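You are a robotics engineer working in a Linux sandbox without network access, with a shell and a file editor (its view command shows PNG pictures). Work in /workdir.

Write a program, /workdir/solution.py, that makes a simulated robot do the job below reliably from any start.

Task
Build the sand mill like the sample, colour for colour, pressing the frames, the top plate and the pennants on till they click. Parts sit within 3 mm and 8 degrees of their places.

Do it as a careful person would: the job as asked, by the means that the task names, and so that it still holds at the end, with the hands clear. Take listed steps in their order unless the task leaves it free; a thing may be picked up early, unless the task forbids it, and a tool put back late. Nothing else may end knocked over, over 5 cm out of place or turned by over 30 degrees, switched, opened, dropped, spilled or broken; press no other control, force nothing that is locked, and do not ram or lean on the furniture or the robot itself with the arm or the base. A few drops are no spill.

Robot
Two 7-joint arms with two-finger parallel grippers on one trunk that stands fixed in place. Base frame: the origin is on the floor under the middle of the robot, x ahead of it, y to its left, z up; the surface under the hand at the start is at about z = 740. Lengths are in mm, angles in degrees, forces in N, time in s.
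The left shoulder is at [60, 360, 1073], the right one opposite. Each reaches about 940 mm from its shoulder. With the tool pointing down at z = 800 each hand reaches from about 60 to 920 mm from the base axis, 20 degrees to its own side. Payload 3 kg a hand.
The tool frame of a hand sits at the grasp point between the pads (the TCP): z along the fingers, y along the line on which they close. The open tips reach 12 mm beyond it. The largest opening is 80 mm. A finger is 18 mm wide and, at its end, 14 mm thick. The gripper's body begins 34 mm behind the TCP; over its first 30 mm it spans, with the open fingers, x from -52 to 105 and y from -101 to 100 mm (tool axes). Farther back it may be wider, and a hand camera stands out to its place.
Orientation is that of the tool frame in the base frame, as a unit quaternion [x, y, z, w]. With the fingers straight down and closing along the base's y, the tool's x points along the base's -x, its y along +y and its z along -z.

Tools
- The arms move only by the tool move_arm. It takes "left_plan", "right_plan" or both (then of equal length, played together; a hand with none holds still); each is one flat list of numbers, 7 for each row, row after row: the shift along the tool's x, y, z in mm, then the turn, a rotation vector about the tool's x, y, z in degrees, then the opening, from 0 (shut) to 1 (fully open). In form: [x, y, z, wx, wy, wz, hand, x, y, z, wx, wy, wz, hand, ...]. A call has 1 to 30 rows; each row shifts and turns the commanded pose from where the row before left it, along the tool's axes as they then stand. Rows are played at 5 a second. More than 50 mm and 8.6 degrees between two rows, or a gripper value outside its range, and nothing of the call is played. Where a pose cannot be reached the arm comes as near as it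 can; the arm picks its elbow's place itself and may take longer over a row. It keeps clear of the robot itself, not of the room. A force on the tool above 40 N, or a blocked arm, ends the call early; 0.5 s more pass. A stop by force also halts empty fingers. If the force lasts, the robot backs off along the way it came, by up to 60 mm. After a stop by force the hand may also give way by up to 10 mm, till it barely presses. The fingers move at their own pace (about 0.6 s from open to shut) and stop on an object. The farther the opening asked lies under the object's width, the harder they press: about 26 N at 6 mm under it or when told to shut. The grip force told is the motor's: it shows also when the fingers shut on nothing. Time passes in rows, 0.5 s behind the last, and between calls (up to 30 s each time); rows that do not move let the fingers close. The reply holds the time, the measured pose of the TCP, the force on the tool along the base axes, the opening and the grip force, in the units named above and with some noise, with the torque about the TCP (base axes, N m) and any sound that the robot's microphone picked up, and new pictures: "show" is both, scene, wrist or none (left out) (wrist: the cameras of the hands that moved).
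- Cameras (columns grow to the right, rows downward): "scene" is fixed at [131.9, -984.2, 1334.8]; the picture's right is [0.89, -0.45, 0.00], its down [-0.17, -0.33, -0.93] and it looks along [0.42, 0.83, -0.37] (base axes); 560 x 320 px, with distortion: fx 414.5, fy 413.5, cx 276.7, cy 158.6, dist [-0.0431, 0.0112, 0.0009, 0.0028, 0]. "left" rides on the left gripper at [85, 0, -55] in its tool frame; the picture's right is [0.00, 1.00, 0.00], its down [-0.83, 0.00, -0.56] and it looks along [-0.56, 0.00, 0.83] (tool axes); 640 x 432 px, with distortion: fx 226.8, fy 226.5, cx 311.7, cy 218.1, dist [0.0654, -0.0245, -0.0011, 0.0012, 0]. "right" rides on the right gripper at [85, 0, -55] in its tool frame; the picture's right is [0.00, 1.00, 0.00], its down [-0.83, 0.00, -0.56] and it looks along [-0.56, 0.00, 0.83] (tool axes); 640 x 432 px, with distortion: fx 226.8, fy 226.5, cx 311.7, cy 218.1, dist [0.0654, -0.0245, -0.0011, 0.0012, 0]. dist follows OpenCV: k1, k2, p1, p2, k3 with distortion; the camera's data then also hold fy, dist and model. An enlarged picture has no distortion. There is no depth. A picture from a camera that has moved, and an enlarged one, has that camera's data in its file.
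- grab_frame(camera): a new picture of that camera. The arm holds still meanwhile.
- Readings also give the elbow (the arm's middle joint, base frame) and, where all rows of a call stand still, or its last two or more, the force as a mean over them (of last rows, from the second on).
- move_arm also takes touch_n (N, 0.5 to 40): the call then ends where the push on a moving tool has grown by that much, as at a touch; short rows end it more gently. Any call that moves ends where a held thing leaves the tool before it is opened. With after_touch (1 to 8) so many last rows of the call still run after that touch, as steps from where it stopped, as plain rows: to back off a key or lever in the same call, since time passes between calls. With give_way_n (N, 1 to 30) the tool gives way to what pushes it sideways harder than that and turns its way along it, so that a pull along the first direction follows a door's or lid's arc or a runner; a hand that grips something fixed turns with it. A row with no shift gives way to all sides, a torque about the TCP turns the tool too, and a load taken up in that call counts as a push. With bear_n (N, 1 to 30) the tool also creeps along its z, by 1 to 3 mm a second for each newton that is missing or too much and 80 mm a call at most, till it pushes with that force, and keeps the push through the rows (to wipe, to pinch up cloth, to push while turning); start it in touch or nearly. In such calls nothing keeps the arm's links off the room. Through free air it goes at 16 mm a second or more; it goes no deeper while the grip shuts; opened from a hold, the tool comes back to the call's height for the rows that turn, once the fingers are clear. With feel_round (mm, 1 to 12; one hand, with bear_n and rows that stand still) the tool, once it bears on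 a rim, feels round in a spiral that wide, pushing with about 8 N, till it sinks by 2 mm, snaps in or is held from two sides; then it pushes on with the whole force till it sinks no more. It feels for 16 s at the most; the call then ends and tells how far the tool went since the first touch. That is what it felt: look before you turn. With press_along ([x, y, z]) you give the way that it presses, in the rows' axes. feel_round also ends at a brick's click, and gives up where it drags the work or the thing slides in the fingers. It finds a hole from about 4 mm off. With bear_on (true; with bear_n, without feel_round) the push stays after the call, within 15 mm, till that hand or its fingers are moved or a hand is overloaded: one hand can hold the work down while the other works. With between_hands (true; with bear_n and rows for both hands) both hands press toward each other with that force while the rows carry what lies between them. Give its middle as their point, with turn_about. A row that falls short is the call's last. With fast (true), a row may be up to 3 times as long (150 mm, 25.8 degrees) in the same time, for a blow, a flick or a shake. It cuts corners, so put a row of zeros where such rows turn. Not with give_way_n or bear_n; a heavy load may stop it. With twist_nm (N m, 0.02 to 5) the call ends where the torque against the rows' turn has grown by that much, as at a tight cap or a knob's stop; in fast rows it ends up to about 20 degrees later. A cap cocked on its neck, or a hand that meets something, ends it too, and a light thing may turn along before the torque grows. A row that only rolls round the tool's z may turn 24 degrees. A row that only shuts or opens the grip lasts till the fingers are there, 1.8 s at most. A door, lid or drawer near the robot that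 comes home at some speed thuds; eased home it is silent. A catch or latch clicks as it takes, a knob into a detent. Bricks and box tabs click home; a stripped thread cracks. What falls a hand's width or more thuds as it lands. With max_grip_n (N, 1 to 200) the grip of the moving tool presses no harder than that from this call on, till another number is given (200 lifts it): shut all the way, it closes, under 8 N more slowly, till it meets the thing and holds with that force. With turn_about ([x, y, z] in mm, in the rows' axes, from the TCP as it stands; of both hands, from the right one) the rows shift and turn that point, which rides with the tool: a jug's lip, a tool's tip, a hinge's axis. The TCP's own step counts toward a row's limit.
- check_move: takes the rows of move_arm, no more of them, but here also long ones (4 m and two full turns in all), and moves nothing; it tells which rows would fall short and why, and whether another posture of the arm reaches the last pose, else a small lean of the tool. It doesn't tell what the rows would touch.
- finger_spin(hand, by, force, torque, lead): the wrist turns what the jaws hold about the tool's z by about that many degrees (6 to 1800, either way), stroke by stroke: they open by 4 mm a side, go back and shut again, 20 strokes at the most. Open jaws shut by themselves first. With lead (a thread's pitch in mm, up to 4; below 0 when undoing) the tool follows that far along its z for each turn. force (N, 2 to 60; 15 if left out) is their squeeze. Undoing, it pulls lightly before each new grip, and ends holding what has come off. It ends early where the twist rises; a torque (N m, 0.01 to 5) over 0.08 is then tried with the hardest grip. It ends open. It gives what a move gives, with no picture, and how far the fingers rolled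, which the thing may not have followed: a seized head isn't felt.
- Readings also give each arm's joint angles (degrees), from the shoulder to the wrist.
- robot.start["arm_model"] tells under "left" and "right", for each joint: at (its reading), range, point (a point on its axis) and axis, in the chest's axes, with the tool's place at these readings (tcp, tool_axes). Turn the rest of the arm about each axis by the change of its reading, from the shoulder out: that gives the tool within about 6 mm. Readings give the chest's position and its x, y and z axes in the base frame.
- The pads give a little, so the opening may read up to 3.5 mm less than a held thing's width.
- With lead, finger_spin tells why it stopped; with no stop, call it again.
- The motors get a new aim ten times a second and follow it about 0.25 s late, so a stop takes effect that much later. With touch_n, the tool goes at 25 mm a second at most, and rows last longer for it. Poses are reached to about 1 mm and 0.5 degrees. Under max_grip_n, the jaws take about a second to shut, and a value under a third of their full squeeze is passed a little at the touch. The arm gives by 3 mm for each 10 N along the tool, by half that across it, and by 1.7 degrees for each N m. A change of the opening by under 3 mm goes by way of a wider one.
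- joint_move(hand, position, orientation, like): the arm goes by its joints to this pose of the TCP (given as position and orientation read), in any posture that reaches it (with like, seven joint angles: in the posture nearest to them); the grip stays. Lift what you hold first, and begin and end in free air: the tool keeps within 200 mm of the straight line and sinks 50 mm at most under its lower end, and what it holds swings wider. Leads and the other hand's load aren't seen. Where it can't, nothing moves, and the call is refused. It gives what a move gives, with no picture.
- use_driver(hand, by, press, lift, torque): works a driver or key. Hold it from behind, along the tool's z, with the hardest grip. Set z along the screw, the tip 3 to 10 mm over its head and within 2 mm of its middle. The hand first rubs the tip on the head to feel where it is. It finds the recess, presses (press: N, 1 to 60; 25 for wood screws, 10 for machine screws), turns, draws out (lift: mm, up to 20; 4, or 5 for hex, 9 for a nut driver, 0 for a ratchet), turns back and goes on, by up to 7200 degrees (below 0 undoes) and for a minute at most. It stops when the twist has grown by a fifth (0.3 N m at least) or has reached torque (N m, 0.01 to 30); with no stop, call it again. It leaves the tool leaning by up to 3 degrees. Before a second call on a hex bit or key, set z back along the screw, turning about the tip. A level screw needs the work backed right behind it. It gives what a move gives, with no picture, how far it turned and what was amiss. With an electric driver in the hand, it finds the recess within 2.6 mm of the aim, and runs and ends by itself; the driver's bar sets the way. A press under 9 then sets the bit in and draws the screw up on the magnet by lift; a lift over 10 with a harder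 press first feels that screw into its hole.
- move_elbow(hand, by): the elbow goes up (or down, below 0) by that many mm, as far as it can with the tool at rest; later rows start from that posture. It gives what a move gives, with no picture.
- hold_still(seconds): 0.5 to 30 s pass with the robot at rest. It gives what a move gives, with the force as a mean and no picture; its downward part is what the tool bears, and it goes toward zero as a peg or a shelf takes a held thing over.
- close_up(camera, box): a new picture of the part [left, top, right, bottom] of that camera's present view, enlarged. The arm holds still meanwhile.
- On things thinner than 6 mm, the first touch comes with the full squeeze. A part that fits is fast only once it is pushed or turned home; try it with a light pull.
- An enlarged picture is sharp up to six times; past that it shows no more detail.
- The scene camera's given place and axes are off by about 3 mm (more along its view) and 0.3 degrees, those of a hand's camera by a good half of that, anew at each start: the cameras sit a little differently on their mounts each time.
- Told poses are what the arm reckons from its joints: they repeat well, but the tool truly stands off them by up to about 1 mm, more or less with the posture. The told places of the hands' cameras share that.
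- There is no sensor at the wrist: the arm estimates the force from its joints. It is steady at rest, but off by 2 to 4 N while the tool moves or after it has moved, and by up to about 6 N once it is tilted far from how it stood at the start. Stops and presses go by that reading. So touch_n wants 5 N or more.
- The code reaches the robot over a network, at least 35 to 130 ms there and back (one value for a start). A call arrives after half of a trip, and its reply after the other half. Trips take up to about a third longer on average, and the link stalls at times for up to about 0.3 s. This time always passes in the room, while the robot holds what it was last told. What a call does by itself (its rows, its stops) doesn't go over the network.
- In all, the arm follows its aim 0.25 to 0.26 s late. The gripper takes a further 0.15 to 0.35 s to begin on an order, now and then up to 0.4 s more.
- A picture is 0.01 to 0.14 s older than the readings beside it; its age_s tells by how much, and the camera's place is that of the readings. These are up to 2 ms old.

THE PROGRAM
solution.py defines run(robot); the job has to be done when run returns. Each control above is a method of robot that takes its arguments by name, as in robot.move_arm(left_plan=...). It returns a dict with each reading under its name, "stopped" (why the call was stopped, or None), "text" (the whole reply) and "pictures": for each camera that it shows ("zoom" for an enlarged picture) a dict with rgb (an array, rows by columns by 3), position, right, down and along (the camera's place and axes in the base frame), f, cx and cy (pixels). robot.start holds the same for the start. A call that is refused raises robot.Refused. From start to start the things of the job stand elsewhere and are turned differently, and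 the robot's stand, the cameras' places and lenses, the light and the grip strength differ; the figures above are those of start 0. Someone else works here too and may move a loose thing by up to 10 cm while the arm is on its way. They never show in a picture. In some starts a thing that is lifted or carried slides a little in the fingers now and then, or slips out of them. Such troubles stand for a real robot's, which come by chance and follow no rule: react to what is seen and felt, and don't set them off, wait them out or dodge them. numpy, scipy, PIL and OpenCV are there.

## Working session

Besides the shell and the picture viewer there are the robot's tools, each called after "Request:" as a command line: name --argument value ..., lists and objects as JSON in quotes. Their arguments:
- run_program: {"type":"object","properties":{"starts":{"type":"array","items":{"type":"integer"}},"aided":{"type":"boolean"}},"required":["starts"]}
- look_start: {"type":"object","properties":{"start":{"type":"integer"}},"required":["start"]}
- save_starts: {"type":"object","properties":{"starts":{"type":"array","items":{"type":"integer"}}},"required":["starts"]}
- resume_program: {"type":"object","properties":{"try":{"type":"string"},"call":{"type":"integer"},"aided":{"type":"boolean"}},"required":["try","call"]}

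Start 0 reads:
time_s: 0.0
left_position: [516.8, 276.9, 1070.5]
left_orientation: [0.0, 1.0, 0.0, 0.0]
left_ft_force: [0.0, 0.0, 0.0]
left_wrist_torque: [0.0, 0.0, 0.0]
left_finger_gap: 80.1
left_gripper_force: 0.1
left_joint angles: [5.0, -14.2, 5.1, 134.3, 1.4, 59.8, 9.2]
left_elbow: [62.0, 352.8, 1400.0]
right_position: [599.1, -266.9, 1038.0]
right_orientation: [-0.001, 1.0, 0.0, -0.001]
right_ft_force: [0.0, 0.0, 0.0]
right_wrist_torque: [0.0, 0.0, 0.0]
right_finger_gap: 80.1
right_gripper_force: 0.1
right_joint angles: [5.1, 1.9, 4.8, 121.3, -0.2, 56.9, 9.9]
right_elbow: [152.1, -344.8, 1385.9]
chest position: [-0.0, -0.2, 1073.1]
chest axes: [[1.0, 0.0, 0.0], [0.0, 1.0, 0.0], [0.0, 0.0, 1.0]]
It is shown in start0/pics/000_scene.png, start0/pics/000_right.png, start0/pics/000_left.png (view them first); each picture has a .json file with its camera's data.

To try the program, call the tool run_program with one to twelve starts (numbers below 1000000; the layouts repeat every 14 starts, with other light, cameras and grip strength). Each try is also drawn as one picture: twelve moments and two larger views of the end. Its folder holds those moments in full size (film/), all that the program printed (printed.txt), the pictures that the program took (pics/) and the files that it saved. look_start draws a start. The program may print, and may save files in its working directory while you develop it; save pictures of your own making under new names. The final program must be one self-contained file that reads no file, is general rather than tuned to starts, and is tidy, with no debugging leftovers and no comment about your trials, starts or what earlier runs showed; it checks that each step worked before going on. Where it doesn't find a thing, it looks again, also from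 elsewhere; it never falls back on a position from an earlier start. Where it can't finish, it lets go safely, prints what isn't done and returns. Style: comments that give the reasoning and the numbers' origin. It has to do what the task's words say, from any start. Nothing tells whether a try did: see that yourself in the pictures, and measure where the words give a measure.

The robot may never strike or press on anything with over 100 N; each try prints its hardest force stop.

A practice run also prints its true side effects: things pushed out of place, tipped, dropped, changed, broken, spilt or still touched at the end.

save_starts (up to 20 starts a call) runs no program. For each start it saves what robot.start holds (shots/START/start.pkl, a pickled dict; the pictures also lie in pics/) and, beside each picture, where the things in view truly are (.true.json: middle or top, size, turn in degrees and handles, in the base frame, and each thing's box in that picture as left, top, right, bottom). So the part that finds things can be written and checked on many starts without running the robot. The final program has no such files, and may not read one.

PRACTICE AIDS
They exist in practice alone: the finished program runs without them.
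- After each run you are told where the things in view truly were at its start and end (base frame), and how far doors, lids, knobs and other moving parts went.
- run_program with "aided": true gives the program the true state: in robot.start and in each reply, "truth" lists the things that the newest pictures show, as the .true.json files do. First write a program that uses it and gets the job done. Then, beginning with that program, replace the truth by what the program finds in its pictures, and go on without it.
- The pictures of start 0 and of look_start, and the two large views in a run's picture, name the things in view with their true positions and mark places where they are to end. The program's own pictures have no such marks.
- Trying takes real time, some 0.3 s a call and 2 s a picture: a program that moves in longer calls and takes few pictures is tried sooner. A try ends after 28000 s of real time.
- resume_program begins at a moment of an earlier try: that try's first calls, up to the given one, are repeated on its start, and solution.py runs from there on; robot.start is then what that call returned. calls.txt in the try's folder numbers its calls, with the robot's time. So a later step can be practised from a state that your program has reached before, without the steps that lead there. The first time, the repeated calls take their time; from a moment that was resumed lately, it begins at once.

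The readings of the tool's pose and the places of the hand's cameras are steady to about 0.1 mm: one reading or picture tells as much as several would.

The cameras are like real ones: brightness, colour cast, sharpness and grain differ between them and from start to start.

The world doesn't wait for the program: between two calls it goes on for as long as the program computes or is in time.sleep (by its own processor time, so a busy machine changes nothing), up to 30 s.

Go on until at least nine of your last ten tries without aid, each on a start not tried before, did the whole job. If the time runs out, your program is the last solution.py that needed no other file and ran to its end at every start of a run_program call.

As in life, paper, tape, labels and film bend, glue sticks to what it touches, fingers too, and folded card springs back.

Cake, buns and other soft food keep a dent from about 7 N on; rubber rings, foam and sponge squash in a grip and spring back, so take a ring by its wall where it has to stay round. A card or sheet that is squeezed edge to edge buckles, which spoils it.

```bash
cd /workdir; ls -laR . | head -50; for f in start0/pics/*.json; do echo $f; cat $f; echo; done; nproc; free -g; python3 -V
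```

```text
.:
total 16
drwxr-xr-x  4 agent agent 4096 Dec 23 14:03 .
drwxr-xr-x 22 root  root  4096 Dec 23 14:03 ..
drwxr-xr-x  2 agent agent 4096 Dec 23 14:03 pics
drwxr-xr-x  3 agent agent 4096 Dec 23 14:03 start0

./pics:
total 8
drwxr-xr-x 2 agent agent 4096 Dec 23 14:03 .
drwxr-xr-x 4 agent agent 4096 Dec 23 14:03 ..

./start0:
total 12
drwxr-xr-x 3 agent agent 4096 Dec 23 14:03 .
drwxr-xr-x 4 agent agent 4096 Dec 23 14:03 ..
drwxr-xr-x 2 agent agent 4096 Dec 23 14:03 pics

./start0/pics:
total 1052
drwxr-xr-x 2 agent agent   4096 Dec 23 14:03 .
drwxr-xr-x 3 agent agent   4096 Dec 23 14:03 ..
-rw-r--r-- 1 agent agent    269 Jan  1  1970 000_left.json
-rw-r--r-- 1 agent agent 335119 Jan  1  1970 000_left.png
-rw-r--r-- 1 agent agent    273 Jan  1  1970 000_right.json
-rw-r--r-- 1 agent agent 436283 Jan  1  1970 000_right.png
-rw-r--r-- 1 agent agent    273 Jan  1  1970 000_scene.json
-rw-r--r-- 1 agent agent 279384 Jan  1  1970 000_scene.png
start0/pics/000_left.json
{"position": [431.8, 277.8, 1125.2], "right": [-0.0, 1.0, 0.001], "down": [0.8272, -0.0006, 0.5618], "along": [0.5618, 0.0009, -0.8272], "f": 226.8, "cx": 311.7, "cy": 218.1, "fy": 226.5, "dist": [0.0654, -0.0245, -0.0011, 0.0012, 0], "model": "radial", "age_s": 0.043}
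start0/pics/000_right.json
{"position": [514.7, -266.8, 1092.6], "right": [-0.0007, 1.0, 0.0012], "down": [0.8278, -0.0001, 0.5611], "along": [0.5611, 0.0015, -0.8278], "f": 226.8, "cx": 311.7, "cy": 218.1, "fy": 226.5, "dist": [0.0654, -0.0245, -0.0011, 0.0012, 0], "model": "radial", "age_s": 0.04}
start0/pics/000_scene.json
{"position": [131.9, -984.2, 1334.8], "right": [0.892, -0.452, 0.0], "down": [-0.1658, -0.3271, -0.9303], "along": [0.4205, 0.8299, -0.3667], "f": 414.5, "cx": 276.7, "cy": 158.6, "fy": 413.5, "dist": [-0.0431, 0.0112, 0.0009, 0.0028, 0], "model": "radial", "age_s": 0.029}
2
               total        used        free      shared  buff/cache   available
Mem:               3           0           3           0           0           3
Swap:              0           0           0
Python 3.13.15
```

View /workdir/start0/pics/000_scene.png

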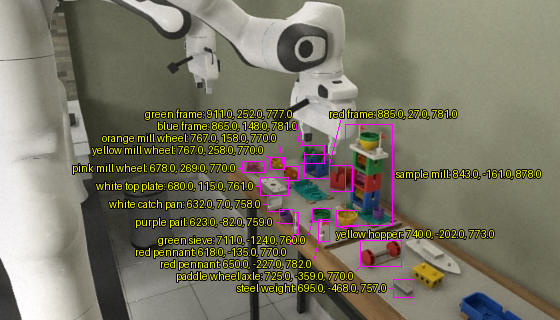

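View /workdir/start0/pics/000_right.png

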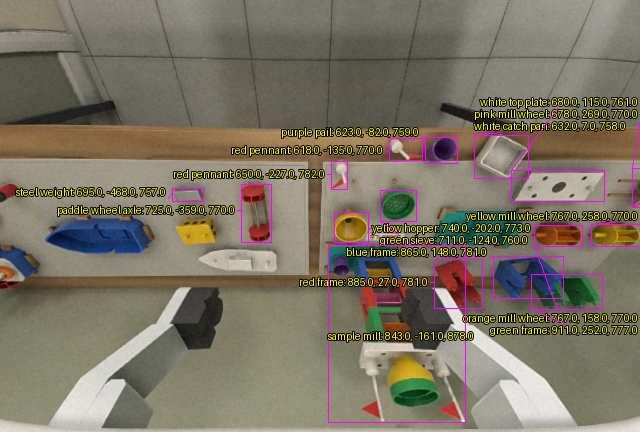

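View /workdir/start0/pics/000_left.png

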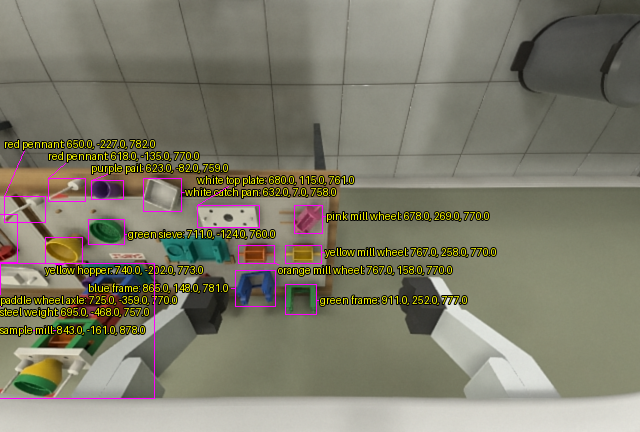

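Request:
save_starts --starts '[0,1,2,3,4,5,6,7,8,9,10,11,12,13]'

```text
shots/0: start.pkl, pics/000_scene.true.json, pics/000_right.true.json, pics/000_left.true.json
shots/1: start.pkl, pics/000_scene.true.json, pics/000_right.true.json, pics/000_left.true.json
shots/2: start.pkl, pics/000_scene.true.json, pics/000_right.true.json, pics/000_left.true.json
shots/3: start.pkl, pics/000_scene.true.json, pics/000_right.true.json, pics/000_left.true.json
shots/4: start.pkl, pics/000_scene.true.json, pics/000_right.true.json, pics/000_left.true.json
shots/5: start.pkl, pics/000_scene.true.json, pics/000_right.true.json, pics/000_left.true.json
shots/6: start.pkl, pics/000_scene.true.json, pics/000_right.true.json, pics/000_left.true.json
shots/7: start.pkl, pics/000_scene.true.json, pics/000_right.true.json, pics/000_left.true.json
shots/8: start.pkl, pics/000_scene.true.json, pics/000_right.true.json, pics/000_left.true.json
shots/9: start.pkl, pics/000_scene.true.json, pics/000_right.true.json, pics/000_left.true.json
shots/10: start.pkl, pics/000_scene.true.json, pics/000_right.true.json, pics/000_left.true.json
shots/11: start.pkl, pics/000_scene.true.json, pics/000_right.true.json, pics/000_left.true.json
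shots/12: start.pkl, pics/000_scene.true.json, pics/000_right.true.json, pics/000_left.true.json
shots/13: start.pkl, pics/000_scene.true.json, pics/000_right.true.json, pics/000_left.true.json
```

```bash
cd /workdir; ls -R . | head -60
```

```text
.:
pics
shots
start0

./pics:

./shots:
0
1
10
11
12
13
2
3
4
5
6
7
8
9

./shots/0:
pics
start.pkl

./shots/0/pics:
000_left.json
000_left.png
000_left.true.json
000_right.json
000_right.png
000_right.true.json
000_scene.json
000_scene.png
000_scene.true.json

./shots/1:
pics
start.pkl

./shots/1/pics:
000_left.json
000_left.png
000_left.true.json
000_right.json
000_right.png
000_right.true.json
000_scene.json
000_scene.png
000_scene.true.json

./shots/10:
pics
start.pkl

./shots/10/pics:
000_left.json
000_left.png
```

```bash
cd /workdir; cat shots/0/pics/000_scene.true.json; echo; python3 -c "
import pickle
s=pickle.load(open('shots/0/start.pkl','rb'))
for k,v in s.items():
    if k=='pictures':
        for c,p in v.items(): print(c,{a:(b if a!='rgb' else b.shape) for a,b in p.items()})
    else: print(k,':',v)
"; pip list 2>/dev/null
```

```text
{"time_s": 0.0, "things": [{"name": "white catch pan", "centre": [632.0, 7.0, 758.0], "size": [44.0, 50.0, 16.0], "yaw": 154.0, "tilt": 19, "foot_top_z": [740.0, 775.0], "box": [267, 195, 283, 211]}, {"name": "purple pail", "centre": [623.0, -82.0, 759.0], "size": [32.0, 30.0, 28.0], "yaw": -141.0, "tilt": 29, "foot_top_z": [736.0, 782.0], "box": [279, 209, 293, 223]}, {"name": "yellow mill wheel", "centre": [767.0, 258.0, 770.0], "size": [76.0, 36.0, 36.0], "yaw": -90.0, "tilt": 2, "foot_top_z": [751.0, 789.0], "box": [270, 157, 284, 169]}, {"name": "pink mill wheel", "centre": [678.0, 269.0, 770.0], "size": [76.0, 36.0, 36.0], "yaw": 143.0, "tilt": 9, "foot_top_z": [749.0, 790.0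], "box": [242, 161, 264, 172]}, {"name": "orange mill wheel", "centre": [767.0, 158.0, 770.0], "size": [76.0, 36.0, 36.0], "yaw": -90.0, "tilt": 2, "foot_top_z": [751.0, 789.0], "box": [283, 166, 298, 180]}, {"name": "yellow hopper", "centre": [740.0, -202.0, 773.0], "size": [54.0, 54.0, 40.0], "yaw": -90.0, "tilt": 0, "foot_top_z": [753.0, 793.0], "box": [336, 210, 357, 226]}, {"name": "green sieve", "centre": [711.0, -124.0, 760.0], "size": [54.0, 54.0, 17.0], "yaw": -159.0, "tilt": 0, "foot_top_z": [752.0, 769.0], "box": [312, 208, 331, 221]}, {"name": "blue frame", "centre": [865.0, 148.0, 781.0], "size": [70.0, 48.0, 58.0], "yaw": 100.0, "tilt": 0, "foot_top_z": [752.0, 810.0], "box": [304, 154, 329, 178]}, {"name": "red frame", "centre": [885.0, 27.0, 781.0], "size": [70.0, 48.0, 58.0], "yaw": 32.0, "tilt": 0, "foot_top_z": [752.0, 810.0], "box": [329, 165, 352, 191]}, {"name": "green frame", "centre": [911.0, 252.0, 777.0], "size": [70.0, 48.0, 58.0], "yaw": 93.0, "tilt": 22, "foot_top_z": [740.0, 813.0], "box": [299, 145, 324, 163]}, {"name": "white top plate", "centre": [680.0, 115.0, 761.0], "size": [108.0, 48.0, 18.0], "yaw": -90.0, "tilt": 0, "foot_top_z": [752.0, 770.0], "box": [260, 177, 288, 195]}, {"name": "red pennant", "centre": [618.0, -135.0, 770.0], "size": [30.0, 16.0, 61.0], "yaw": 87.0, "tilt": 0, "foot_top_z": [740.0, 801.0], "box": [293, 212, 298, 234]}, {"name": "red pennant", "centre": [650.0, -227.0, 782.0], "size": [30.0, 16.0, 61.0], "yaw": -50.0, "tilt": 0, "foot_top_z": [752.0, 813.0], "box": [318, 219, 329, 241]}, {"name": "paddle wheel axle", "centre": [725.0, -359.0, 770.0], "size": [36.0, 92.0, 36.0], "yaw": -90.0, "tilt": 2, "foot_top_z": [751.0, 789.0], "box": [360, 240, 401, 266]}, {"name": "sample mill", "centre": [843.0, -161.0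, 878.0], "size": [141.0, 72.0, 251.0], "yaw": -90.0, "tilt": 0, "foot_top_z": [752.0, 1003.0], "box": [345, 124, 392, 225]}, {"name": "steel weight", "centre": [695.0, -468.0, 757.0], "size": [40.0, 18.0, 11.0], "yaw": -86.0, "tilt": 0, "foot_top_z": [752.0, 763.0], "box": [393, 279, 413, 297]}]}
stopped : None
text : time_s: 0.0
left_position: [516.8, 276.9, 1070.5]
left_orientation: [0.0, 1.0, 0.0, 0.0]
left_ft_force: [0.0, 0.0, 0.0]
left_wrist_torque: [0.0, 0.0, 0.0]
left_finger_gap: 80.1
left_gripper_force: 0.1
left_joint angles: [5.0, -14.2, 5.1, 134.3, 1.4, 59.8, 9.2]
left_elbow: [62.0, 352.8, 1400.0]
right_position: [599.1, -266.9, 1038.0]
right_orientation: [-0.001, 1.0, 0.0, -0.001]
right_ft_force: [0.0, 0.0, 0.0]
right_wrist_torque: [0.0, 0.0, 0.0]
right_finger_gap: 80.1
right_gripper_force: 0.1
right_joint angles: [5.1, 1.9, 4.8, 121.3, -0.2, 56.9, 9.9]
right_elbow: [152.1, -344.8, 1385.9]
chest position: [-0.0, -0.2, 1073.1]
chest axes: [[1.0, 0.0, 0.0], [0.0, 1.0, 0.0], [0.0, 0.0, 1.0]]
time_s : 0.0
left_position : [516.8, 276.9, 1070.5]
left_orientation : [0.0, 1.0, 0.0, 0.0]
left_ft_force : [0.0, 0.0, 0.0]
left_wrist_torque : [0.0, 0.0, 0.0]
left_finger_gap : 80.1
left_gripper_force : 0.1
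left_joint angles : [5.0, -14.2, 5.1, 134.3, 1.4, 59.8, 9.2]
left_elbow : [62.0, 352.8, 1400.0]
right_position : [599.1, -266.9, 1038.0]
right_orientation : [-0.001, 1.0, 0.0, -0.001]
right_ft_force : [0.0, 0.0, 0.0]
right_wrist_torque : [0.0, 0.0, 0.0]
right_finger_gap : 80.1
right_gripper_force : 0.1
right_joint angles : [5.1, 1.9, 4.8, 121.3, -0.2, 56.9, 9.9]
right_elbow : [152.1, -344.8, 1385.9]
chest position : [-0.0, -0.2, 1073.1]
chest axes : [[1.0, 0.0, 0.0], [0.0, 1.0, 0.0], [0.0, 0.0, 1.0]]
scene {'position': array([ 131.9, -984.2, 1334.8]), 'right': array([ 0.892, -0.452,  0.   ]), 'down': array([-0.1658, -0.3271, -0.9303]), 'along': array([ 0.4205,  0.8299, -0.3667]), 'f': 414.5, 'cx': 276.7, 'cy': 158.6, 'fy': 413.5, 'dist': array([-0.0431,  0.0112,  0.0009,  0.0028,  0.    ]), 'model': 'radial', 'age_s': 0.029, 'rgb': (320, 560, 3)}
right {'position': array([ 514.7, -266.8, 1092.6]), 'right': array([-7.0e-04,  1.0e+00,  1.2e-03]), 'down': array([ 8.278e-01, -1.000e-04,  5.611e-01]), 'along': array([ 0.5611,  0.0015, -0.8278]), 'f': 226.8, 'cx': 311.7, 'cy': 218.1, 'fy': 226.5, 'dist': array([ 0.0654, -0.0245, -0.0011,  0.0012,  0.    ]), 'model': 'radial', 'age_s': 0.04, 'rgb': (432, 640, 3)}
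left {'position': array([ 431.8,  277.8, 1125.2]), 'right': array([-0.   ,  1.   ,  0.001]), 'down': array([ 8.272e-01, -6.000e-04,  5.618e-01]), 'along': array([ 0.5618,  0.0009, -0.8272]), 'f': 226.8, 'cx': 311.7, 'cy': 218.1, 'fy': 226.5, 'dist': array([ 0.0654, -0.0245, -0.0011,  0.0012,  0.    ]), 'model': 'radial', 'age_s': 0.043, 'rgb': (432, 640, 3)}
arm_model : {'left': {'at': [4.99, -14.16, 5.06, 134.33, 1.43, 59.79, 9.22], 'range': [[-164.0, 164.0], [-99.0, 99.0], [-164.0, 164.0], [6.0, 174.0], [-164.0, 164.0], [-33.0, 179.0], [-209.0, 119.0]], 'point': [[60.0, 360.0, 0.0], [60.0, 360.0, 0.0], [-17.0, 366.7, 306.4], [61.7, 352.5, 326.5], [430.0, 291.0, 204.6], [430.0, 291.0, 204.6], [516.8, 276.9, 97.6]], 'axis': [[0.0, 0.0, -1.0], [0.0869, 0.9962, 0.0], [0.2437, -0.0213, -0.9696], [0.1718, 0.9849, 0.0216], [-0.8531, 0.1378, 0.5032], [0.1595, 0.9872, 0.0], [0.0, 0.0, 1.0]], 'slides': [False, False, False, False, False, False, False], 'tcp': [516.8, 276.9, -2.4], 'tool_axes': [[-1.0, -0.0008, 0.0], [-0.0008, 1.0, 0.0], [0.0, 0.0, -1.0]]}, 'right': {'at': [5.08, 1.87, 4.76, 121.29, -0.16, 56.9, 9.85], 'range': [[-164.0, 164.0], [-99.0, 99.0], [-164.0, 164.0], [6.0, 174.0], [-164.0, 164.0], [-33.0, 179.0], [-209.0, 119.0]], 'point': [[60.0, -360.0, 0.0], [60.0, -360.0, 0.0], [70.3, -359.1, 315.8], [151.5, -345.0, 313.1], [512.7, -282.0, 172.2], [512.7, -282.0, 172.2], [599.3, -266.8, 65.1]], 'axis': [[0.0, 0.0, 1.0], [-0.0885, 0.9961, 0.0], [0.0326, 0.0029, 0.9995], [-0.1708, 0.9853, 0.0027], [0.8246, 0.1445, -0.5469], [-0.1724, 0.985, 0.0003], [-0.001, 0.0001, -1.0]], 'slides': [False, False, False, False, False, False, False], 'tcp': [599.2, -266.8, -34.9], 'tool_axes': [[-1.0, -0.0013, 0.001], [-0.0013, 1.0, 0.0001], [-0.001, 0.0001, -1.0]]}}
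```

Request:
look_start --start 1

```text
time_s: 0.0
left_position: [523.1, 110.2, 1062.4]
left_orientation: [0.0, 1.0, 0.0, 0.0]
left_ft_force: [0.0, 0.0, 0.0]
left_wrist_torque: [0.0, 0.0, 0.0]
left_finger_gap: 80.0
left_gripper_force: 0.1
left_joint angles: [23.6, -3.1, 4.7, 123.5, 0.3, 59.6, 28.2]
left_elbow: [116.8, 328.0, 1393.0]
right_position: [482.7, -240.4, 1067.1]
right_orientation: [0.0, 1.0, 0.0, 0.0]
right_ft_force: [0.0, 0.0, 0.0]
right_wrist_torque: [0.0, 0.0, 0.0]
right_finger_gap: 80.0
right_gripper_force: 0.0
right_joint angles: [7.1, -18.5, 8.2, 139.0, 3.0, 59.4, 13.4]
right_elbow: [35.9, -350.8, 1399.0]
chest position: [-0.1, 0.1, 1072.9]
chest axes: [[1.0, 0.0, 0.0], [0.0, 1.0, 0.0], [0.0, 0.0, 1.0]]
pictures: runs/002_start1/pics/000_scene.png, runs/002_start1/pics/000_right.png, runs/002_start1/pics/000_left.png
```

```bash
cd /workdir; python3 -c "
import json,glob
for s in range(14):
    th={}
    for c in ['scene','left','right']:
        for t in json.load(open(f'shots/{s}/pics/000_{c}.true.json'))['things']:
            th[(t['name'],tuple(t['centre']))]=t
    print('---',s)
    for k,t in sorted(th.items(), key=lambda kv: kv[0][0].split()[-1]): print('  ',t['name'],t['centre'],t['size'],t['yaw'],t['tilt'],t['foot_top_z'],[ (a,b) for a,b in t.items() if a not in ('name','centre','size','yaw','tilt','foot_top_z','box')])
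"; python3 -c "
import numpy, scipy, cv2, PIL
print(numpy.__version__, scipy.__version__, cv2.__version__, PIL.__version__)
import pkgutil
print([m.name for m in pkgutil.iter_modules() if 'site-packages' in str(m.module_finder)])"; which gcc g++ cc
```

```text
--- 0
   paddle wheel axle [725.0, -359.0, 770.0] [36.0, 92.0, 36.0] -90.0 2 [751.0, 789.0] []
   blue frame [865.0, 148.0, 781.0] [70.0, 48.0, 58.0] 100.0 0 [752.0, 810.0] []
   red frame [885.0, 27.0, 781.0] [70.0, 48.0, 58.0] 32.0 0 [752.0, 810.0] []
   green frame [911.0, 252.0, 777.0] [70.0, 48.0, 58.0] 93.0 22 [740.0, 813.0] []
   yellow hopper [740.0, -202.0, 773.0] [54.0, 54.0, 40.0] -90.0 0 [753.0, 793.0] []
   sample mill [843.0, -161.0, 878.0] [141.0, 72.0, 251.0] -90.0 0 [752.0, 1003.0] []
   purple pail [623.0, -82.0, 759.0] [32.0, 30.0, 28.0] -141.0 29 [736.0, 782.0] []
   white catch pan [632.0, 7.0, 758.0] [44.0, 50.0, 16.0] 154.0 19 [740.0, 775.0] []
   red pennant [618.0, -135.0, 770.0] [30.0, 16.0, 61.0] 87.0 0 [740.0, 801.0] []
   red pennant [650.0, -227.0, 782.0] [30.0, 16.0, 61.0] -50.0 0 [752.0, 813.0] []
   white top plate [680.0, 115.0, 761.0] [108.0, 48.0, 18.0] -90.0 0 [752.0, 770.0] []
   green sieve [711.0, -124.0, 760.0] [54.0, 54.0, 17.0] -159.0 0 [752.0, 769.0] []
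   steel weight [695.0, -468.0, 757.0] [40.0, 18.0, 11.0] -86.0 0 [752.0, 763.0] []
   yellow mill wheel [767.0, 258.0, 770.0] [76.0, 36.0, 36.0] -90.0 2 [751.0, 789.0] []
   pink mill wheel [678.0, 269.0, 770.0] [76.0, 36.0, 36.0] 143.0 9 [749.0, 790.0] []
   orange mill wheel [767.0, 158.0, 770.0] [76.0, 36.0, 36.0] -90.0 2 [751.0, 789.0] []
--- 1
   mill work board [718.0, -120.0, 751.0] [560.0, 255.0, 23.0] -90.0 0 [740.0, 763.0] []
   teal mill foot [715.0, -121.0, 767.0] [132.0, 72.0, 30.0] -90.0 0 [752.0, 782.0] []
   blue frame [843.0, 17.0, 781.0] [70.0, 48.0, 58.0] -64.0 0 [752.0, 810.0] []
   red frame [814.0, -153.0, 781.0] [70.0, 48.0, 58.0] 103.0 0 [752.0, 810.0] []
   green frame [834.0, 134.0, 781.0] [70.0, 48.0, 58.0] -129.0 0 [752.0, 810.0] []
   yellow hopper [654.0, -354.0, 772.0] [54.0, 54.0, 40.0] -88.0 0 [752.0, 792.0] []
   sample mill [793.0, -311.0, 878.0] [141.0, 72.0, 251.0] -90.0 0 [752.0, 1003.0] []
   purple pail [648.0, -171.0, 766.0] [32.0, 30.0, 28.0] 89.0 0 [752.0, 780.0] []
   white catch pan [580.0, -147.0, 757.0] [44.0, 50.0, 16.0] -99.0 20 [740.0, 774.0] []
   red pennant [589.0, -264.0, 782.0] [30.0, 16.0, 61.0] -151.0 0 [752.0, 813.0] []
   red pennant [571.0, -364.0, 770.0] [30.0, 16.0, 61.0] 157.0 0 [740.0, 801.0] []
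   white top plate [621.0, 16.0, 761.0] [108.0, 48.0, 18.0] 31.0 0 [752.0, 770.0] []
   green sieve [682.0, -257.0, 760.0] [54.0, 54.0, 17.0] -90.0 0 [752.0, 769.0] []
   yellow mill wheel [717.0, 108.0, 770.0] [76.0, 36.0, 36.0] -90.0 2 [751.0, 789.0] []
   pink mill wheel [601.0, 127.0, 770.0] [76.0, 36.0, 36.0] 113.0 0 [752.0, 788.0] []
   orange mill wheel [717.0, 8.0, 770.0] [76.0, 36.0, 36.0] -90.0 2 [751.0, 789.0] []
--- 2
   mill work board [718.0, -20.0, 751.0] [560.0, 255.0, 23.0] -90.0 0 [740.0, 763.0] []
   teal mill foot [715.0, -21.0, 767.0] [132.0, 72.0, 30.0] -90.0 0 [752.0, 782.0] []
   blue frame [844.0, 108.0, 781.0] [70.0, 48.0, 58.0] -150.0 0 [752.0, 810.0] []
   red frame [812.0, 0.0, 781.0] [70.0, 48.0, 58.0] -90.0 0 [752.0, 810.0] []
   green frame [790.0, 221.0, 781.0] [70.0, 48.0, 58.0] -30.0 0 [752.0, 810.0] []
   yellow hopper [690.0, -252.0, 773.0] [54.0, 54.0, 40.0] -90.0 0 [753.0, 793.0] []
   sample mill [793.0, -211.0, 878.0] [141.0, 72.0, 251.0] -90.0 0 [752.0, 1003.0] []
   purple pail [566.0, -142.0, 754.0] [32.0, 30.0, 28.0] 21.0 0 [740.0, 768.0] []
   white catch pan [598.0, -43.0, 760.0] [44.0, 50.0, 16.0] 38.0 0 [752.0, 768.0] []
   red pennant [834.0, -83.0, 782.0] [30.0, 16.0, 61.0] -16.0 0 [752.0, 813.0] []
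   red pennant [620.0, -255.0, 782.0] [30.0, 16.0, 61.0] -90.0 0 [752.0, 813.0] []
   white top plate [630.0, 65.0, 761.0] [108.0, 48.0, 18.0] -90.0 0 [752.0, 770.0] []
   green sieve [682.0, -157.0, 760.0] [54.0, 54.0, 17.0] -90.0 0 [752.0, 769.0] []
   yellow mill wheel [717.0, 208.0, 770.0] [76.0, 36.0, 36.0] -90.0 2 [751.0, 789.0] []
   pink mill wheel [634.0, 185.0, 770.0] [76.0, 36.0, 36.0] -90.0 2 [751.0, 789.0] []
   orange mill wheel [717.0, 108.0, 770.0] [76.0, 36.0, 36.0] -90.0 2 [751.0, 789.0] []
--- 3
   paddle wheel axle [675.0, -409.0, 770.0] [36.0, 92.0, 36.0] -90.0 2 [751.0, 789.0] []
   teal mill foot [715.0, -21.0, 767.0] [132.0, 72.0, 30.0] -90.0 0 [752.0, 782.0] []
   blue frame [834.0, 115.0, 781.0] [70.0, 48.0, 58.0] -145.0 0 [752.0, 810.0] []
   red frame [861.0, -10.0, 777.0] [70.0, 48.0, 58.0] 82.0 20 [740.0, 814.0] []
   green frame [837.0, 226.0, 781.0] [70.0, 48.0, 58.0] -75.0 0 [752.0, 810.0] []
   yellow hopper [690.0, -252.0, 773.0] [54.0, 54.0, 40.0] -90.0 0 [753.0, 793.0] []
   sample mill [793.0, -211.0, 878.0] [141.0, 72.0, 251.0] -90.0 0 [752.0, 1003.0] []
   purple pail [571.0, 66.0, 754.0] [32.0, 30.0, 28.0] -19.0 0 [740.0, 768.0] []
   white catch pan [585.0, -133.0, 759.0] [44.0, 50.0, 16.0] -122.0 20 [740.0, 778.0] []
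   red pennant [796.0, -106.0, 782.0] [30.0, 16.0, 61.0] 62.0 0 [752.0, 813.0] []
   red pennant [607.0, -249.0, 782.0] [30.0, 16.0, 61.0] 9.0 0 [752.0, 813.0] []
   white top plate [630.0, 65.0, 761.0] [108.0, 48.0, 18.0] -90.0 0 [752.0, 770.0] []
   green sieve [701.0, -126.0, 760.0] [54.0, 54.0, 17.0] 0.0 0 [752.0, 769.0] []
   yellow mill wheel [717.0, 208.0, 770.0] [76.0, 36.0, 36.0] -90.0 2 [751.0, 789.0] []
   pink mill wheel [617.0, 243.0, 770.0] [76.0, 36.0, 36.0] -45.0 0 [752.0, 788.0] []
   orange mill wheel [717.0, 108.0, 770.0] [76.0, 36.0, 36.0] -90.0 2 [751.0, 789.0] []
--- 4
   mill work board [663.0, -73.0, 751.0] [560.0, 255.0, 23.0] -45.0 0 [740.0, 763.0] []
   teal mill foot [662.0, -75.0, 767.0] [132.0, 72.0, 30.0] -45.0 0 [752.0, 782.0] []
   blue frame [637.0, 84.0, 776.0] [70.0, 48.0, 58.0] 131.0 90 [752.0, 800.0] []
   red frame [774.0, -9.0, 781.0] [70.0, 48.0, 58.0] 143.0 0 [752.0, 810.0] []
   green frame [548.0, 167.0, 781.0] [70.0, 48.0, 58.0] -72.0 0 [752.0, 810.0] []
   yellow hopper [808.0, -256.0, 773.0] [54.0, 54.0, 40.0] -45.0 0 [753.0, 793.0] []
   sample mill [852.0, -155.0, 878.0] [141.0, 72.0, 251.0] -45.0 0 [752.0, 1003.0] []
   purple pail [502.0, -117.0, 754.0] [32.0, 30.0, 28.0] -54.0 0 [740.0, 768.0] []
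   white catch pan [600.0, -166.0, 760.0] [44.0, 50.0, 16.0] -45.0 0 [752.0, 768.0] []
   red pennant [750.0, -327.0, 782.0] [30.0, 16.0, 61.0] 135.0 0 [752.0, 813.0] []
   red pennant [679.0, -220.0, 782.0] [30.0, 16.0, 61.0] -39.0 0 [752.0, 813.0] []
   white top plate [541.0, -74.0, 761.0] [108.0, 48.0, 18.0] -45.0 0 [752.0, 770.0] []
   green sieve [745.0, -190.0, 760.0] [54.0, 54.0, 17.0] 140.0 0 [752.0, 769.0] []
   yellow mill wheel [502.0, 88.0, 770.0] [76.0, 36.0, 36.0] -45.0 2 [751.0, 789.0] []
   pink mill wheel [374.0, -9.0, 758.0] [76.0, 36.0, 36.0] -56.0 63 [734.0, 782.0] []
   orange mill wheel [572.0, 18.0, 770.0] [76.0, 36.0, 36.0] -45.0 2 [751.0, 789.0] []
--- 5
   paddle wheel axle [675.0, -459.0, 770.0] [36.0, 92.0, 36.0] -90.0 2 [751.0, 789.0] []
   teal mill foot [715.0, -71.0, 767.0] [132.0, 72.0, 30.0] -90.0 0 [752.0, 782.0] []
   blue frame [854.0, 72.0, 779.0] [70.0, 48.0, 58.0] 168.0 18 [740.0, 819.0] []
   red frame [794.0, -99.0, 781.0] [70.0, 48.0, 58.0] -93.0 0 [752.0, 810.0] []
   green frame [789.0, 152.0, 781.0] [70.0, 48.0, 58.0] 92.0 0 [752.0, 810.0] []
   yellow hopper [690.0, -302.0, 773.0] [54.0, 54.0, 40.0] -90.0 0 [753.0, 793.0] []
   sample mill [793.0, -261.0, 878.0] [141.0, 72.0, 251.0] -90.0 0 [752.0, 1003.0] []
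   purple pail [874.0, -138.0, 754.0] [32.0, 30.0, 28.0] -46.0 0 [740.0, 768.0] []
   white catch pan [630.0, -95.0, 760.0] [44.0, 50.0, 16.0] -2.0 0 [752.0, 768.0] []
   red pennant [575.0, -92.0, 770.0] [30.0, 16.0, 61.0] -61.0 0 [740.0, 801.0] []
   red pennant [605.0, -331.0, 782.0] [30.0, 16.0, 61.0] 141.0 0 [752.0, 813.0] []
   white top plate [630.0, 15.0, 761.0] [108.0, 48.0, 18.0] -90.0 0 [752.0, 770.0] []
   green sieve [682.0, -207.0, 760.0] [54.0, 54.0, 17.0] -90.0 0 [752.0, 769.0] []
   yellow mill wheel [717.0, 158.0, 770.0] [76.0, 36.0, 36.0] -90.0 2 [751.0, 789.0] []
   pink mill wheel [639.0, 191.0, 770.0] [76.0, 36.0, 36.0] -92.0 9 [749.0, 790.0] []
   orange mill wheel [717.0, 58.0, 770.0] [76.0, 36.0, 36.0] -90.0 2 [751.0, 789.0] []
--- 6
   paddle wheel axle [675.0, -359.0, 770.0] [36.0, 92.0, 36.0] -90.0 2 [751.0, 789.0] []
   blue frame [839.0, 158.0, 781.0] [70.0, 48.0, 58.0] -100.0 0 [752.0, 810.0] []
   red frame [858.0, 44.0, 778.0] [70.0, 48.0, 58.0] -66.0 17 [740.0, 817.0] []
   green frame [859.0, 279.0, 778.0] [70.0, 48.0, 58.0] 180.0 17 [740.0, 816.0] []
   yellow hopper [690.0, -202.0, 773.0] [54.0, 54.0, 40.0] -90.0 0 [753.0, 793.0] []
   sample mill [793.0, -161.0, 878.0] [141.0, 72.0, 251.0] -90.0 0 [752.0, 1003.0] []
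   purple pail [594.0, -108.0, 766.0] [32.0, 30.0, 28.0] -54.0 0 [752.0, 780.0] []
   white catch pan [630.0, 5.0, 760.0] [44.0, 50.0, 16.0] -2.0 0 [752.0, 768.0] []
   red pennant [579.0, 121.0, 770.0] [30.0, 16.0, 61.0] 108.0 0 [740.0, 801.0] []
   red pennant [783.0, -38.0, 782.0] [30.0, 16.0, 61.0] 126.0 0 [752.0, 813.0] []
   white top plate [630.0, 115.0, 761.0] [108.0, 48.0, 18.0] -90.0 0 [752.0, 770.0] []
   green sieve [689.0, -114.0, 760.0] [54.0, 54.0, 17.0] -170.0 0 [752.0, 769.0] []
   steel weight [645.0, -468.0, 757.0] [40.0, 18.0, 11.0] -86.0 0 [752.0, 763.0] []
   yellow mill wheel [717.0, 258.0, 770.0] [76.0, 36.0, 36.0] -90.0 2 [751.0, 789.0] []
   pink mill wheel [622.0, 261.0, 770.0] [76.0, 36.0, 36.0] 5.0 0 [752.0, 788.0] []
   orange mill wheel [757.0, 160.0, 770.0] [76.0, 36.0, 36.0] 60.0 0 [752.0, 788.0] []
--- 7
   mill work board [663.0, -72.0, 751.0] [560.0, 255.0, 23.0] -45.0 0 [740.0, 763.0] []
   teal mill foot [662.0, -75.0, 767.0] [132.0, 72.0, 30.0] -45.0 0 [752.0, 782.0] []
   blue frame [627.0, 49.0, 781.0] [70.0, 48.0, 58.0] -117.0 0 [752.0, 810.0] []
   red frame [740.0, -16.0, 781.0] [70.0, 48.0, 58.0] -126.0 0 [752.0, 810.0] []
   green frame [567.0, 185.0, 781.0] [70.0, 48.0, 58.0] -176.0 0 [752.0, 810.0] []
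   yellow hopper [808.0, -256.0, 773.0] [54.0, 54.0, 40.0] -45.0 0 [753.0, 793.0] []
   sample mill [852.0, -155.0, 878.0] [141.0, 72.0, 251.0] -45.0 0 [752.0, 1003.0] []
   purple pail [717.0, 98.0, 754.0] [32.0, 30.0, 28.0] 43.0 0 [740.0, 768.0] []
   white catch pan [736.0, -342.0, 756.0] [44.0, 50.0, 16.0] 56.0 20 [740.0, 773.0] []
   red pennant [604.0, -210.0, 770.0] [30.0, 16.0, 61.0] 139.0 0 [740.0, 801.0] []
   red pennant [785.0, -61.0, 782.0] [30.0, 16.0, 61.0] -92.0 0 [752.0, 813.0] []
   white top plate [527.0, -34.0, 761.0] [108.0, 48.0, 18.0] -137.0 0 [752.0, 770.0] []
   green sieve [735.0, -194.0, 760.0] [54.0, 54.0, 17.0] -45.0 0 [752.0, 769.0] []
   yellow mill wheel [471.0, 109.0, 770.0] [76.0, 36.0, 36.0] 33.0 9 [749.0, 790.0] []
   pink mill wheel [459.0, 14.0, 770.0] [76.0, 36.0, 36.0] -45.0 2 [751.0, 789.0] []
   orange mill wheel [522.0, 71.0, 770.0] [76.0, 36.0, 36.0] -138.0 9 [749.0, 790.0] []
--- 8
   paddle wheel axle [675.0, -309.0, 770.0] [36.0, 92.0, 36.0] -90.0 2 [751.0, 789.0] []
   teal mill foot [715.0, 79.0, 767.0] [132.0, 72.0, 30.0] -90.0 0 [752.0, 782.0] []
   blue frame [829.0, 7.0, 781.0] [70.0, 48.0, 58.0] -5.0 0 [752.0, 810.0] []
   red frame [794.0, 215.0, 781.0] [70.0, 48.0, 58.0] 71.0 0 [752.0, 810.0] []
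   green frame [817.0, 318.0, 781.0] [70.0, 48.0, 58.0] 91.0 0 [752.0, 810.0] []
   yellow hopper [710.0, -178.0, 772.0] [54.0, 54.0, 40.0] -82.0 0 [752.0, 792.0] []
   sample mill [793.0, -111.0, 878.0] [141.0, 72.0, 251.0] -90.0 0 [752.0, 1003.0] []
   purple pail [559.0, 11.0, 755.0] [32.0, 30.0, 28.0] -100.0 86 [734.0, 776.0] []
   white catch pan [586.0, 50.0, 759.0] [44.0, 50.0, 16.0] 1.0 32 [740.0, 777.0] []
   red pennant [566.0, 146.0, 770.0] [30.0, 16.0, 61.0] -28.0 0 [740.0, 801.0] []
   red pennant [587.0, -143.0, 770.0] [30.0, 16.0, 61.0] -36.0 0 [740.0, 801.0] []
   white top plate [630.0, 165.0, 761.0] [108.0, 48.0, 18.0] -90.0 0 [752.0, 770.0] []
   green sieve [805.0, 103.0, 760.0] [54.0, 54.0, 17.0] 2.0 0 [752.0, 769.0] []
   yellow mill wheel [717.0, 308.0, 770.0] [76.0, 36.0, 36.0] -90.0 2 [751.0, 789.0] []
   pink mill wheel [642.0, 318.0, 770.0] [76.0, 36.0, 36.0] -38.0 9 [749.0, 790.0] []
   orange mill wheel [692.0, 197.0, 770.0] [76.0, 36.0, 36.0] -80.0 9 [749.0, 790.0] []
--- 9
   paddle wheel axle [675.0, -509.0, 770.0] [36.0, 92.0, 36.0] -90.0 2 [751.0, 789.0] []
   teal mill foot [715.0, -121.0, 767.0] [132.0, 72.0, 30.0] -90.0 0 [752.0, 782.0] []
   blue frame [843.0, 3.0, 781.0] [70.0, 48.0, 58.0] 107.0 0 [752.0, 810.0] []
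   red frame [865.0, -143.0, 776.0] [70.0, 48.0, 58.0] -88.0 22 [740.0, 812.0] []
   green frame [805.0, 108.0, 781.0] [70.0, 48.0, 58.0] -87.0 0 [752.0, 810.0] []
   yellow hopper [642.0, -294.0, 772.0] [54.0, 54.0, 40.0] 5.0 0 [752.0, 792.0] []
   sample mill [793.0, -311.0, 878.0] [141.0, 72.0, 251.0] -90.0 0 [752.0, 1003.0] []
   purple pail [595.0, -222.0, 766.0] [32.0, 30.0, 28.0] 47.0 0 [752.0, 780.0] []
   white catch pan [630.0, -145.0, 760.0] [44.0, 50.0, 16.0] -2.0 0 [752.0, 768.0] []
   red pennant [782.0, -198.0, 782.0] [30.0, 16.0, 61.0] -17.0 0 [752.0, 813.0] []
   red pennant [595.0, -377.0, 782.0] [30.0, 16.0, 61.0] 152.0 0 [752.0, 813.0] []
   white top plate [630.0, -35.0, 761.0] [108.0, 48.0, 18.0] -90.0 0 [752.0, 770.0] []
   green sieve [704.0, -267.0, 760.0] [54.0, 54.0, 17.0] 36.0 0 [752.0, 769.0] []
   yellow mill wheel [717.0, 108.0, 770.0] [76.0, 36.0, 36.0] -90.0 2 [751.0, 789.0] []
   pink mill wheel [625.0, 148.0, 770.0] [76.0, 36.0, 36.0] 11.0 0 [752.0, 788.0] []
   orange mill wheel [717.0, 8.0, 770.0] [76.0, 36.0, 36.0] -90.0 2 [751.0, 789.0] []
--- 10
   paddle wheel axle [675.0, -359.0, 770.0] [36.0, 92.0, 36.0] -90.0 2 [751.0, 789.0] []
   teal mill foot [715.0, 29.0, 767.0] [132.0, 72.0, 30.0] -90.0 0 [752.0, 782.0] []
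   blue frame [817.0, 122.0, 781.0] [70.0, 48.0, 58.0] -59.0 0 [752.0, 810.0] []
   red frame [823.0, 4.0, 781.0] [70.0, 48.0, 58.0] -2.0 0 [752.0, 810.0] []
   green frame [854.0, 299.0, 777.0] [70.0, 48.0, 58.0] 15.0 13 [740.0, 814.0] []
   yellow hopper [690.0, -202.0, 773.0] [54.0, 54.0, 40.0] -90.0 0 [753.0, 793.0] []
   sample mill [793.0, -161.0, 878.0] [141.0, 72.0, 251.0] -90.0 0 [752.0, 1003.0] []
   purple pail [572.0, -86.0, 754.0] [32.0, 30.0, 28.0] 22.0 0 [740.0, 768.0] []
   white catch pan [630.0, 5.0, 760.0] [44.0, 50.0, 16.0] -2.0 0 [752.0, 768.0] []
   red pennant [562.0, -30.0, 770.0] [30.0, 16.0, 61.0] -76.0 0 [740.0, 801.0] []
   red pennant [783.0, -53.0, 782.0] [30.0, 16.0, 61.0] 143.0 0 [752.0, 813.0] []
   white top plate [630.0, 115.0, 761.0] [108.0, 48.0, 18.0] -90.0 0 [752.0, 770.0] []
   green sieve [689.0, -113.0, 760.0] [54.0, 54.0, 17.0] -150.0 0 [752.0, 769.0] []
   yellow mill wheel [690.0, 294.0, 769.0] [76.0, 36.0, 36.0] 82.0 31 [742.0, 796.0] []
   pink mill wheel [634.0, 235.0, 770.0] [76.0, 36.0, 36.0] -90.0 2 [751.0, 789.0] []
   orange mill wheel [717.0, 158.0, 770.0] [76.0, 36.0, 36.0] -90.0 2 [751.0, 789.0] []
--- 11
   paddle wheel axle [675.0, -409.0, 770.0] [36.0, 92.0, 36.0] -90.0 2 [751.0, 789.0] []
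   teal mill foot [715.0, -21.0, 767.0] [132.0, 72.0, 30.0] -90.0 0 [752.0, 782.0] []
   blue frame [805.0, 105.0, 781.0] [70.0, 48.0, 58.0] -93.0 0 [752.0, 810.0] []
   red frame [854.0, 13.0, 780.0] [70.0, 48.0, 58.0] 158.0 16 [741.0, 819.0] []
   green frame [868.0, 195.0, 779.0] [70.0, 48.0, 58.0] 100.0 5 [747.0, 811.0] []
   yellow hopper [690.0, -252.0, 773.0] [54.0, 54.0, 40.0] -90.0 0 [753.0, 793.0] []
   sample mill [793.0, -211.0, 878.0] [141.0, 72.0, 251.0] -90.0 0 [752.0, 1003.0] []
   purple pail [575.0, -192.0, 754.0] [32.0, 30.0, 28.0] -13.0 0 [740.0, 768.0] []
   white catch pan [605.0, -88.0, 760.0] [44.0, 50.0, 16.0] -25.0 0 [752.0, 768.0] []
   red pennant [620.0, -192.0, 782.0] [30.0, 16.0, 61.0] -90.0 0 [752.0, 813.0] []
   red pennant [601.0, -262.0, 782.0] [30.0, 16.0, 61.0] 57.0 0 [752.0, 813.0] []
   white top plate [601.0, 83.0, 761.0] [108.0, 48.0, 18.0] -122.0 0 [752.0, 770.0] []
   green sieve [682.0, -157.0, 760.0] [54.0, 54.0, 17.0] -90.0 0 [752.0, 769.0] []
   yellow mill wheel [773.0, 208.0, 770.0] [76.0, 36.0, 36.0] -74.0 9 [749.0, 790.0] []
   pink mill wheel [609.0, 209.0, 770.0] [76.0, 36.0, 36.0] -140.0 9 [749.0, 790.0] []
   orange mill wheel [717.0, 108.0, 770.0] [76.0, 36.0, 36.0] -90.0 2 [751.0, 789.0] []
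--- 12
   paddle wheel axle [675.0, -309.0, 770.0] [36.0, 92.0, 36.0] -90.0 2 [751.0, 789.0] []
   yellow cabin [715.0, -418.0, 768.0] [56.0, 40.0, 32.0] -85.0 0 [752.0, 784.0] []
   blue frame [802.0, 156.0, 781.0] [70.0, 48.0, 58.0] 72.0 0 [752.0, 810.0] []
   red frame [861.0, 58.0, 778.0] [70.0, 48.0, 58.0] 107.0 17 [740.0, 815.0] []
   green frame [809.0, 333.0, 781.0] [70.0, 48.0, 58.0] 79.0 0 [752.0, 810.0] []
   yellow hopper [690.0, -152.0, 773.0] [54.0, 54.0, 40.0] -90.0 0 [753.0, 793.0] []
   sample mill [793.0, -111.0, 878.0] [141.0, 72.0, 251.0] -90.0 0 [752.0, 1003.0] []
   purple pail [601.0, -69.0, 766.0] [32.0, 30.0, 28.0] -3.0 0 [752.0, 780.0] []
   white catch pan [599.0, 62.0, 760.0] [44.0, 50.0, 16.0] 13.0 0 [752.0, 768.0] []
   red pennant [698.0, -16.0, 782.0] [30.0, 16.0, 61.0] 167.0 0 [752.0, 813.0] []
   red pennant [617.0, -228.0, 763.0] [30.0, 16.0, 61.0] 140.0 71 [737.0, 789.0] []
   white top plate [629.0, 201.0, 761.0] [108.0, 48.0, 18.0] -6.0 0 [752.0, 770.0] []
   green sieve [670.0, -79.0, 760.0] [54.0, 54.0, 17.0] -3.0 0 [752.0, 769.0] []
   yellow mill wheel [717.0, 308.0, 770.0] [76.0, 36.0, 36.0] -90.0 2 [751.0, 789.0] []
   pink mill wheel [611.0, 319.0, 770.0] [76.0, 36.0, 36.0] -114.0 0 [752.0, 788.0] []
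   orange mill wheel [717.0, 208.0, 770.0] [76.0, 36.0, 36.0] -90.0 2 [751.0, 789.0] []
--- 13
   paddle wheel axle [725.0, -409.0, 770.0] [36.0, 92.0, 36.0] -90.0 2 [751.0, 789.0] []
   teal mill foot [765.0, -21.0, 767.0] [132.0, 72.0, 30.0] -90.0 0 [752.0, 782.0] []
   blue frame [894.0, 94.0, 781.0] [70.0, 48.0, 58.0] -61.0 0 [752.0, 810.0] []
   red frame [876.0, -71.0, 781.0] [70.0, 48.0, 58.0] -116.0 0 [752.0, 810.0] []
   green frame [907.0, 181.0, 779.0] [70.0, 48.0, 58.0] 3.0 18 [740.0, 817.0] []
   yellow hopper [740.0, -252.0, 773.0] [54.0, 54.0, 40.0] -90.0 0 [753.0, 793.0] []
   sample mill [843.0, -211.0, 878.0] [141.0, 72.0, 251.0] -90.0 0 [752.0, 1003.0] []
   purple pail [654.0, -138.0, 766.0] [32.0, 30.0, 28.0] 36.0 0 [752.0, 780.0] []
   white catch pan [673.0, -35.0, 760.0] [44.0, 50.0, 16.0] -56.0 0 [752.0, 768.0] []
   red pennant [614.0, -230.0, 770.0] [30.0, 16.0, 61.0] 138.0 0 [740.0, 801.0] []
   red pennant [654.0, -298.0, 782.0] [30.0, 16.0, 61.0] -172.0 0 [752.0, 813.0] []
   white top plate [680.0, 65.0, 761.0] [108.0, 48.0, 18.0] -90.0 0 [752.0, 770.0] []
   green sieve [761.0, -139.0, 760.0] [54.0, 54.0, 17.0] -93.0 0 [752.0, 769.0] []
   yellow mill wheel [767.0, 208.0, 770.0] [76.0, 36.0, 36.0] -90.0 2 [751.0, 789.0] []
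   pink mill wheel [684.0, 185.0, 770.0] [76.0, 36.0, 36.0] -90.0 2 [751.0, 789.0] []
   orange mill wheel [787.0, 115.0, 770.0] [76.0, 36.0, 36.0] 106.0 3 [751.0, 789.0] []
2.3.5 1.16.1 4.12.0 12.3.0
['OpenGL', 'PIL', 'absl', 'etils', 'fsspec', 'glfw', 'importlib_resources', 'mujoco', 'numpy', 'scipy', 'typing_extensions', 'zipp']which: no gcc in (/usr/local/sbin:/usr/local/bin:/usr/sbin:/usr/bin:/sbin:/bin)
which: no g++ in (/usr/local/sbin:/usr/local/bin:/usr/sbin:/usr/bin:/sbin:/bin)
which: no cc in (/usr/local/sbin:/usr/local/bin:/usr/sbin:/usr/bin:/sbin:/bin)
```

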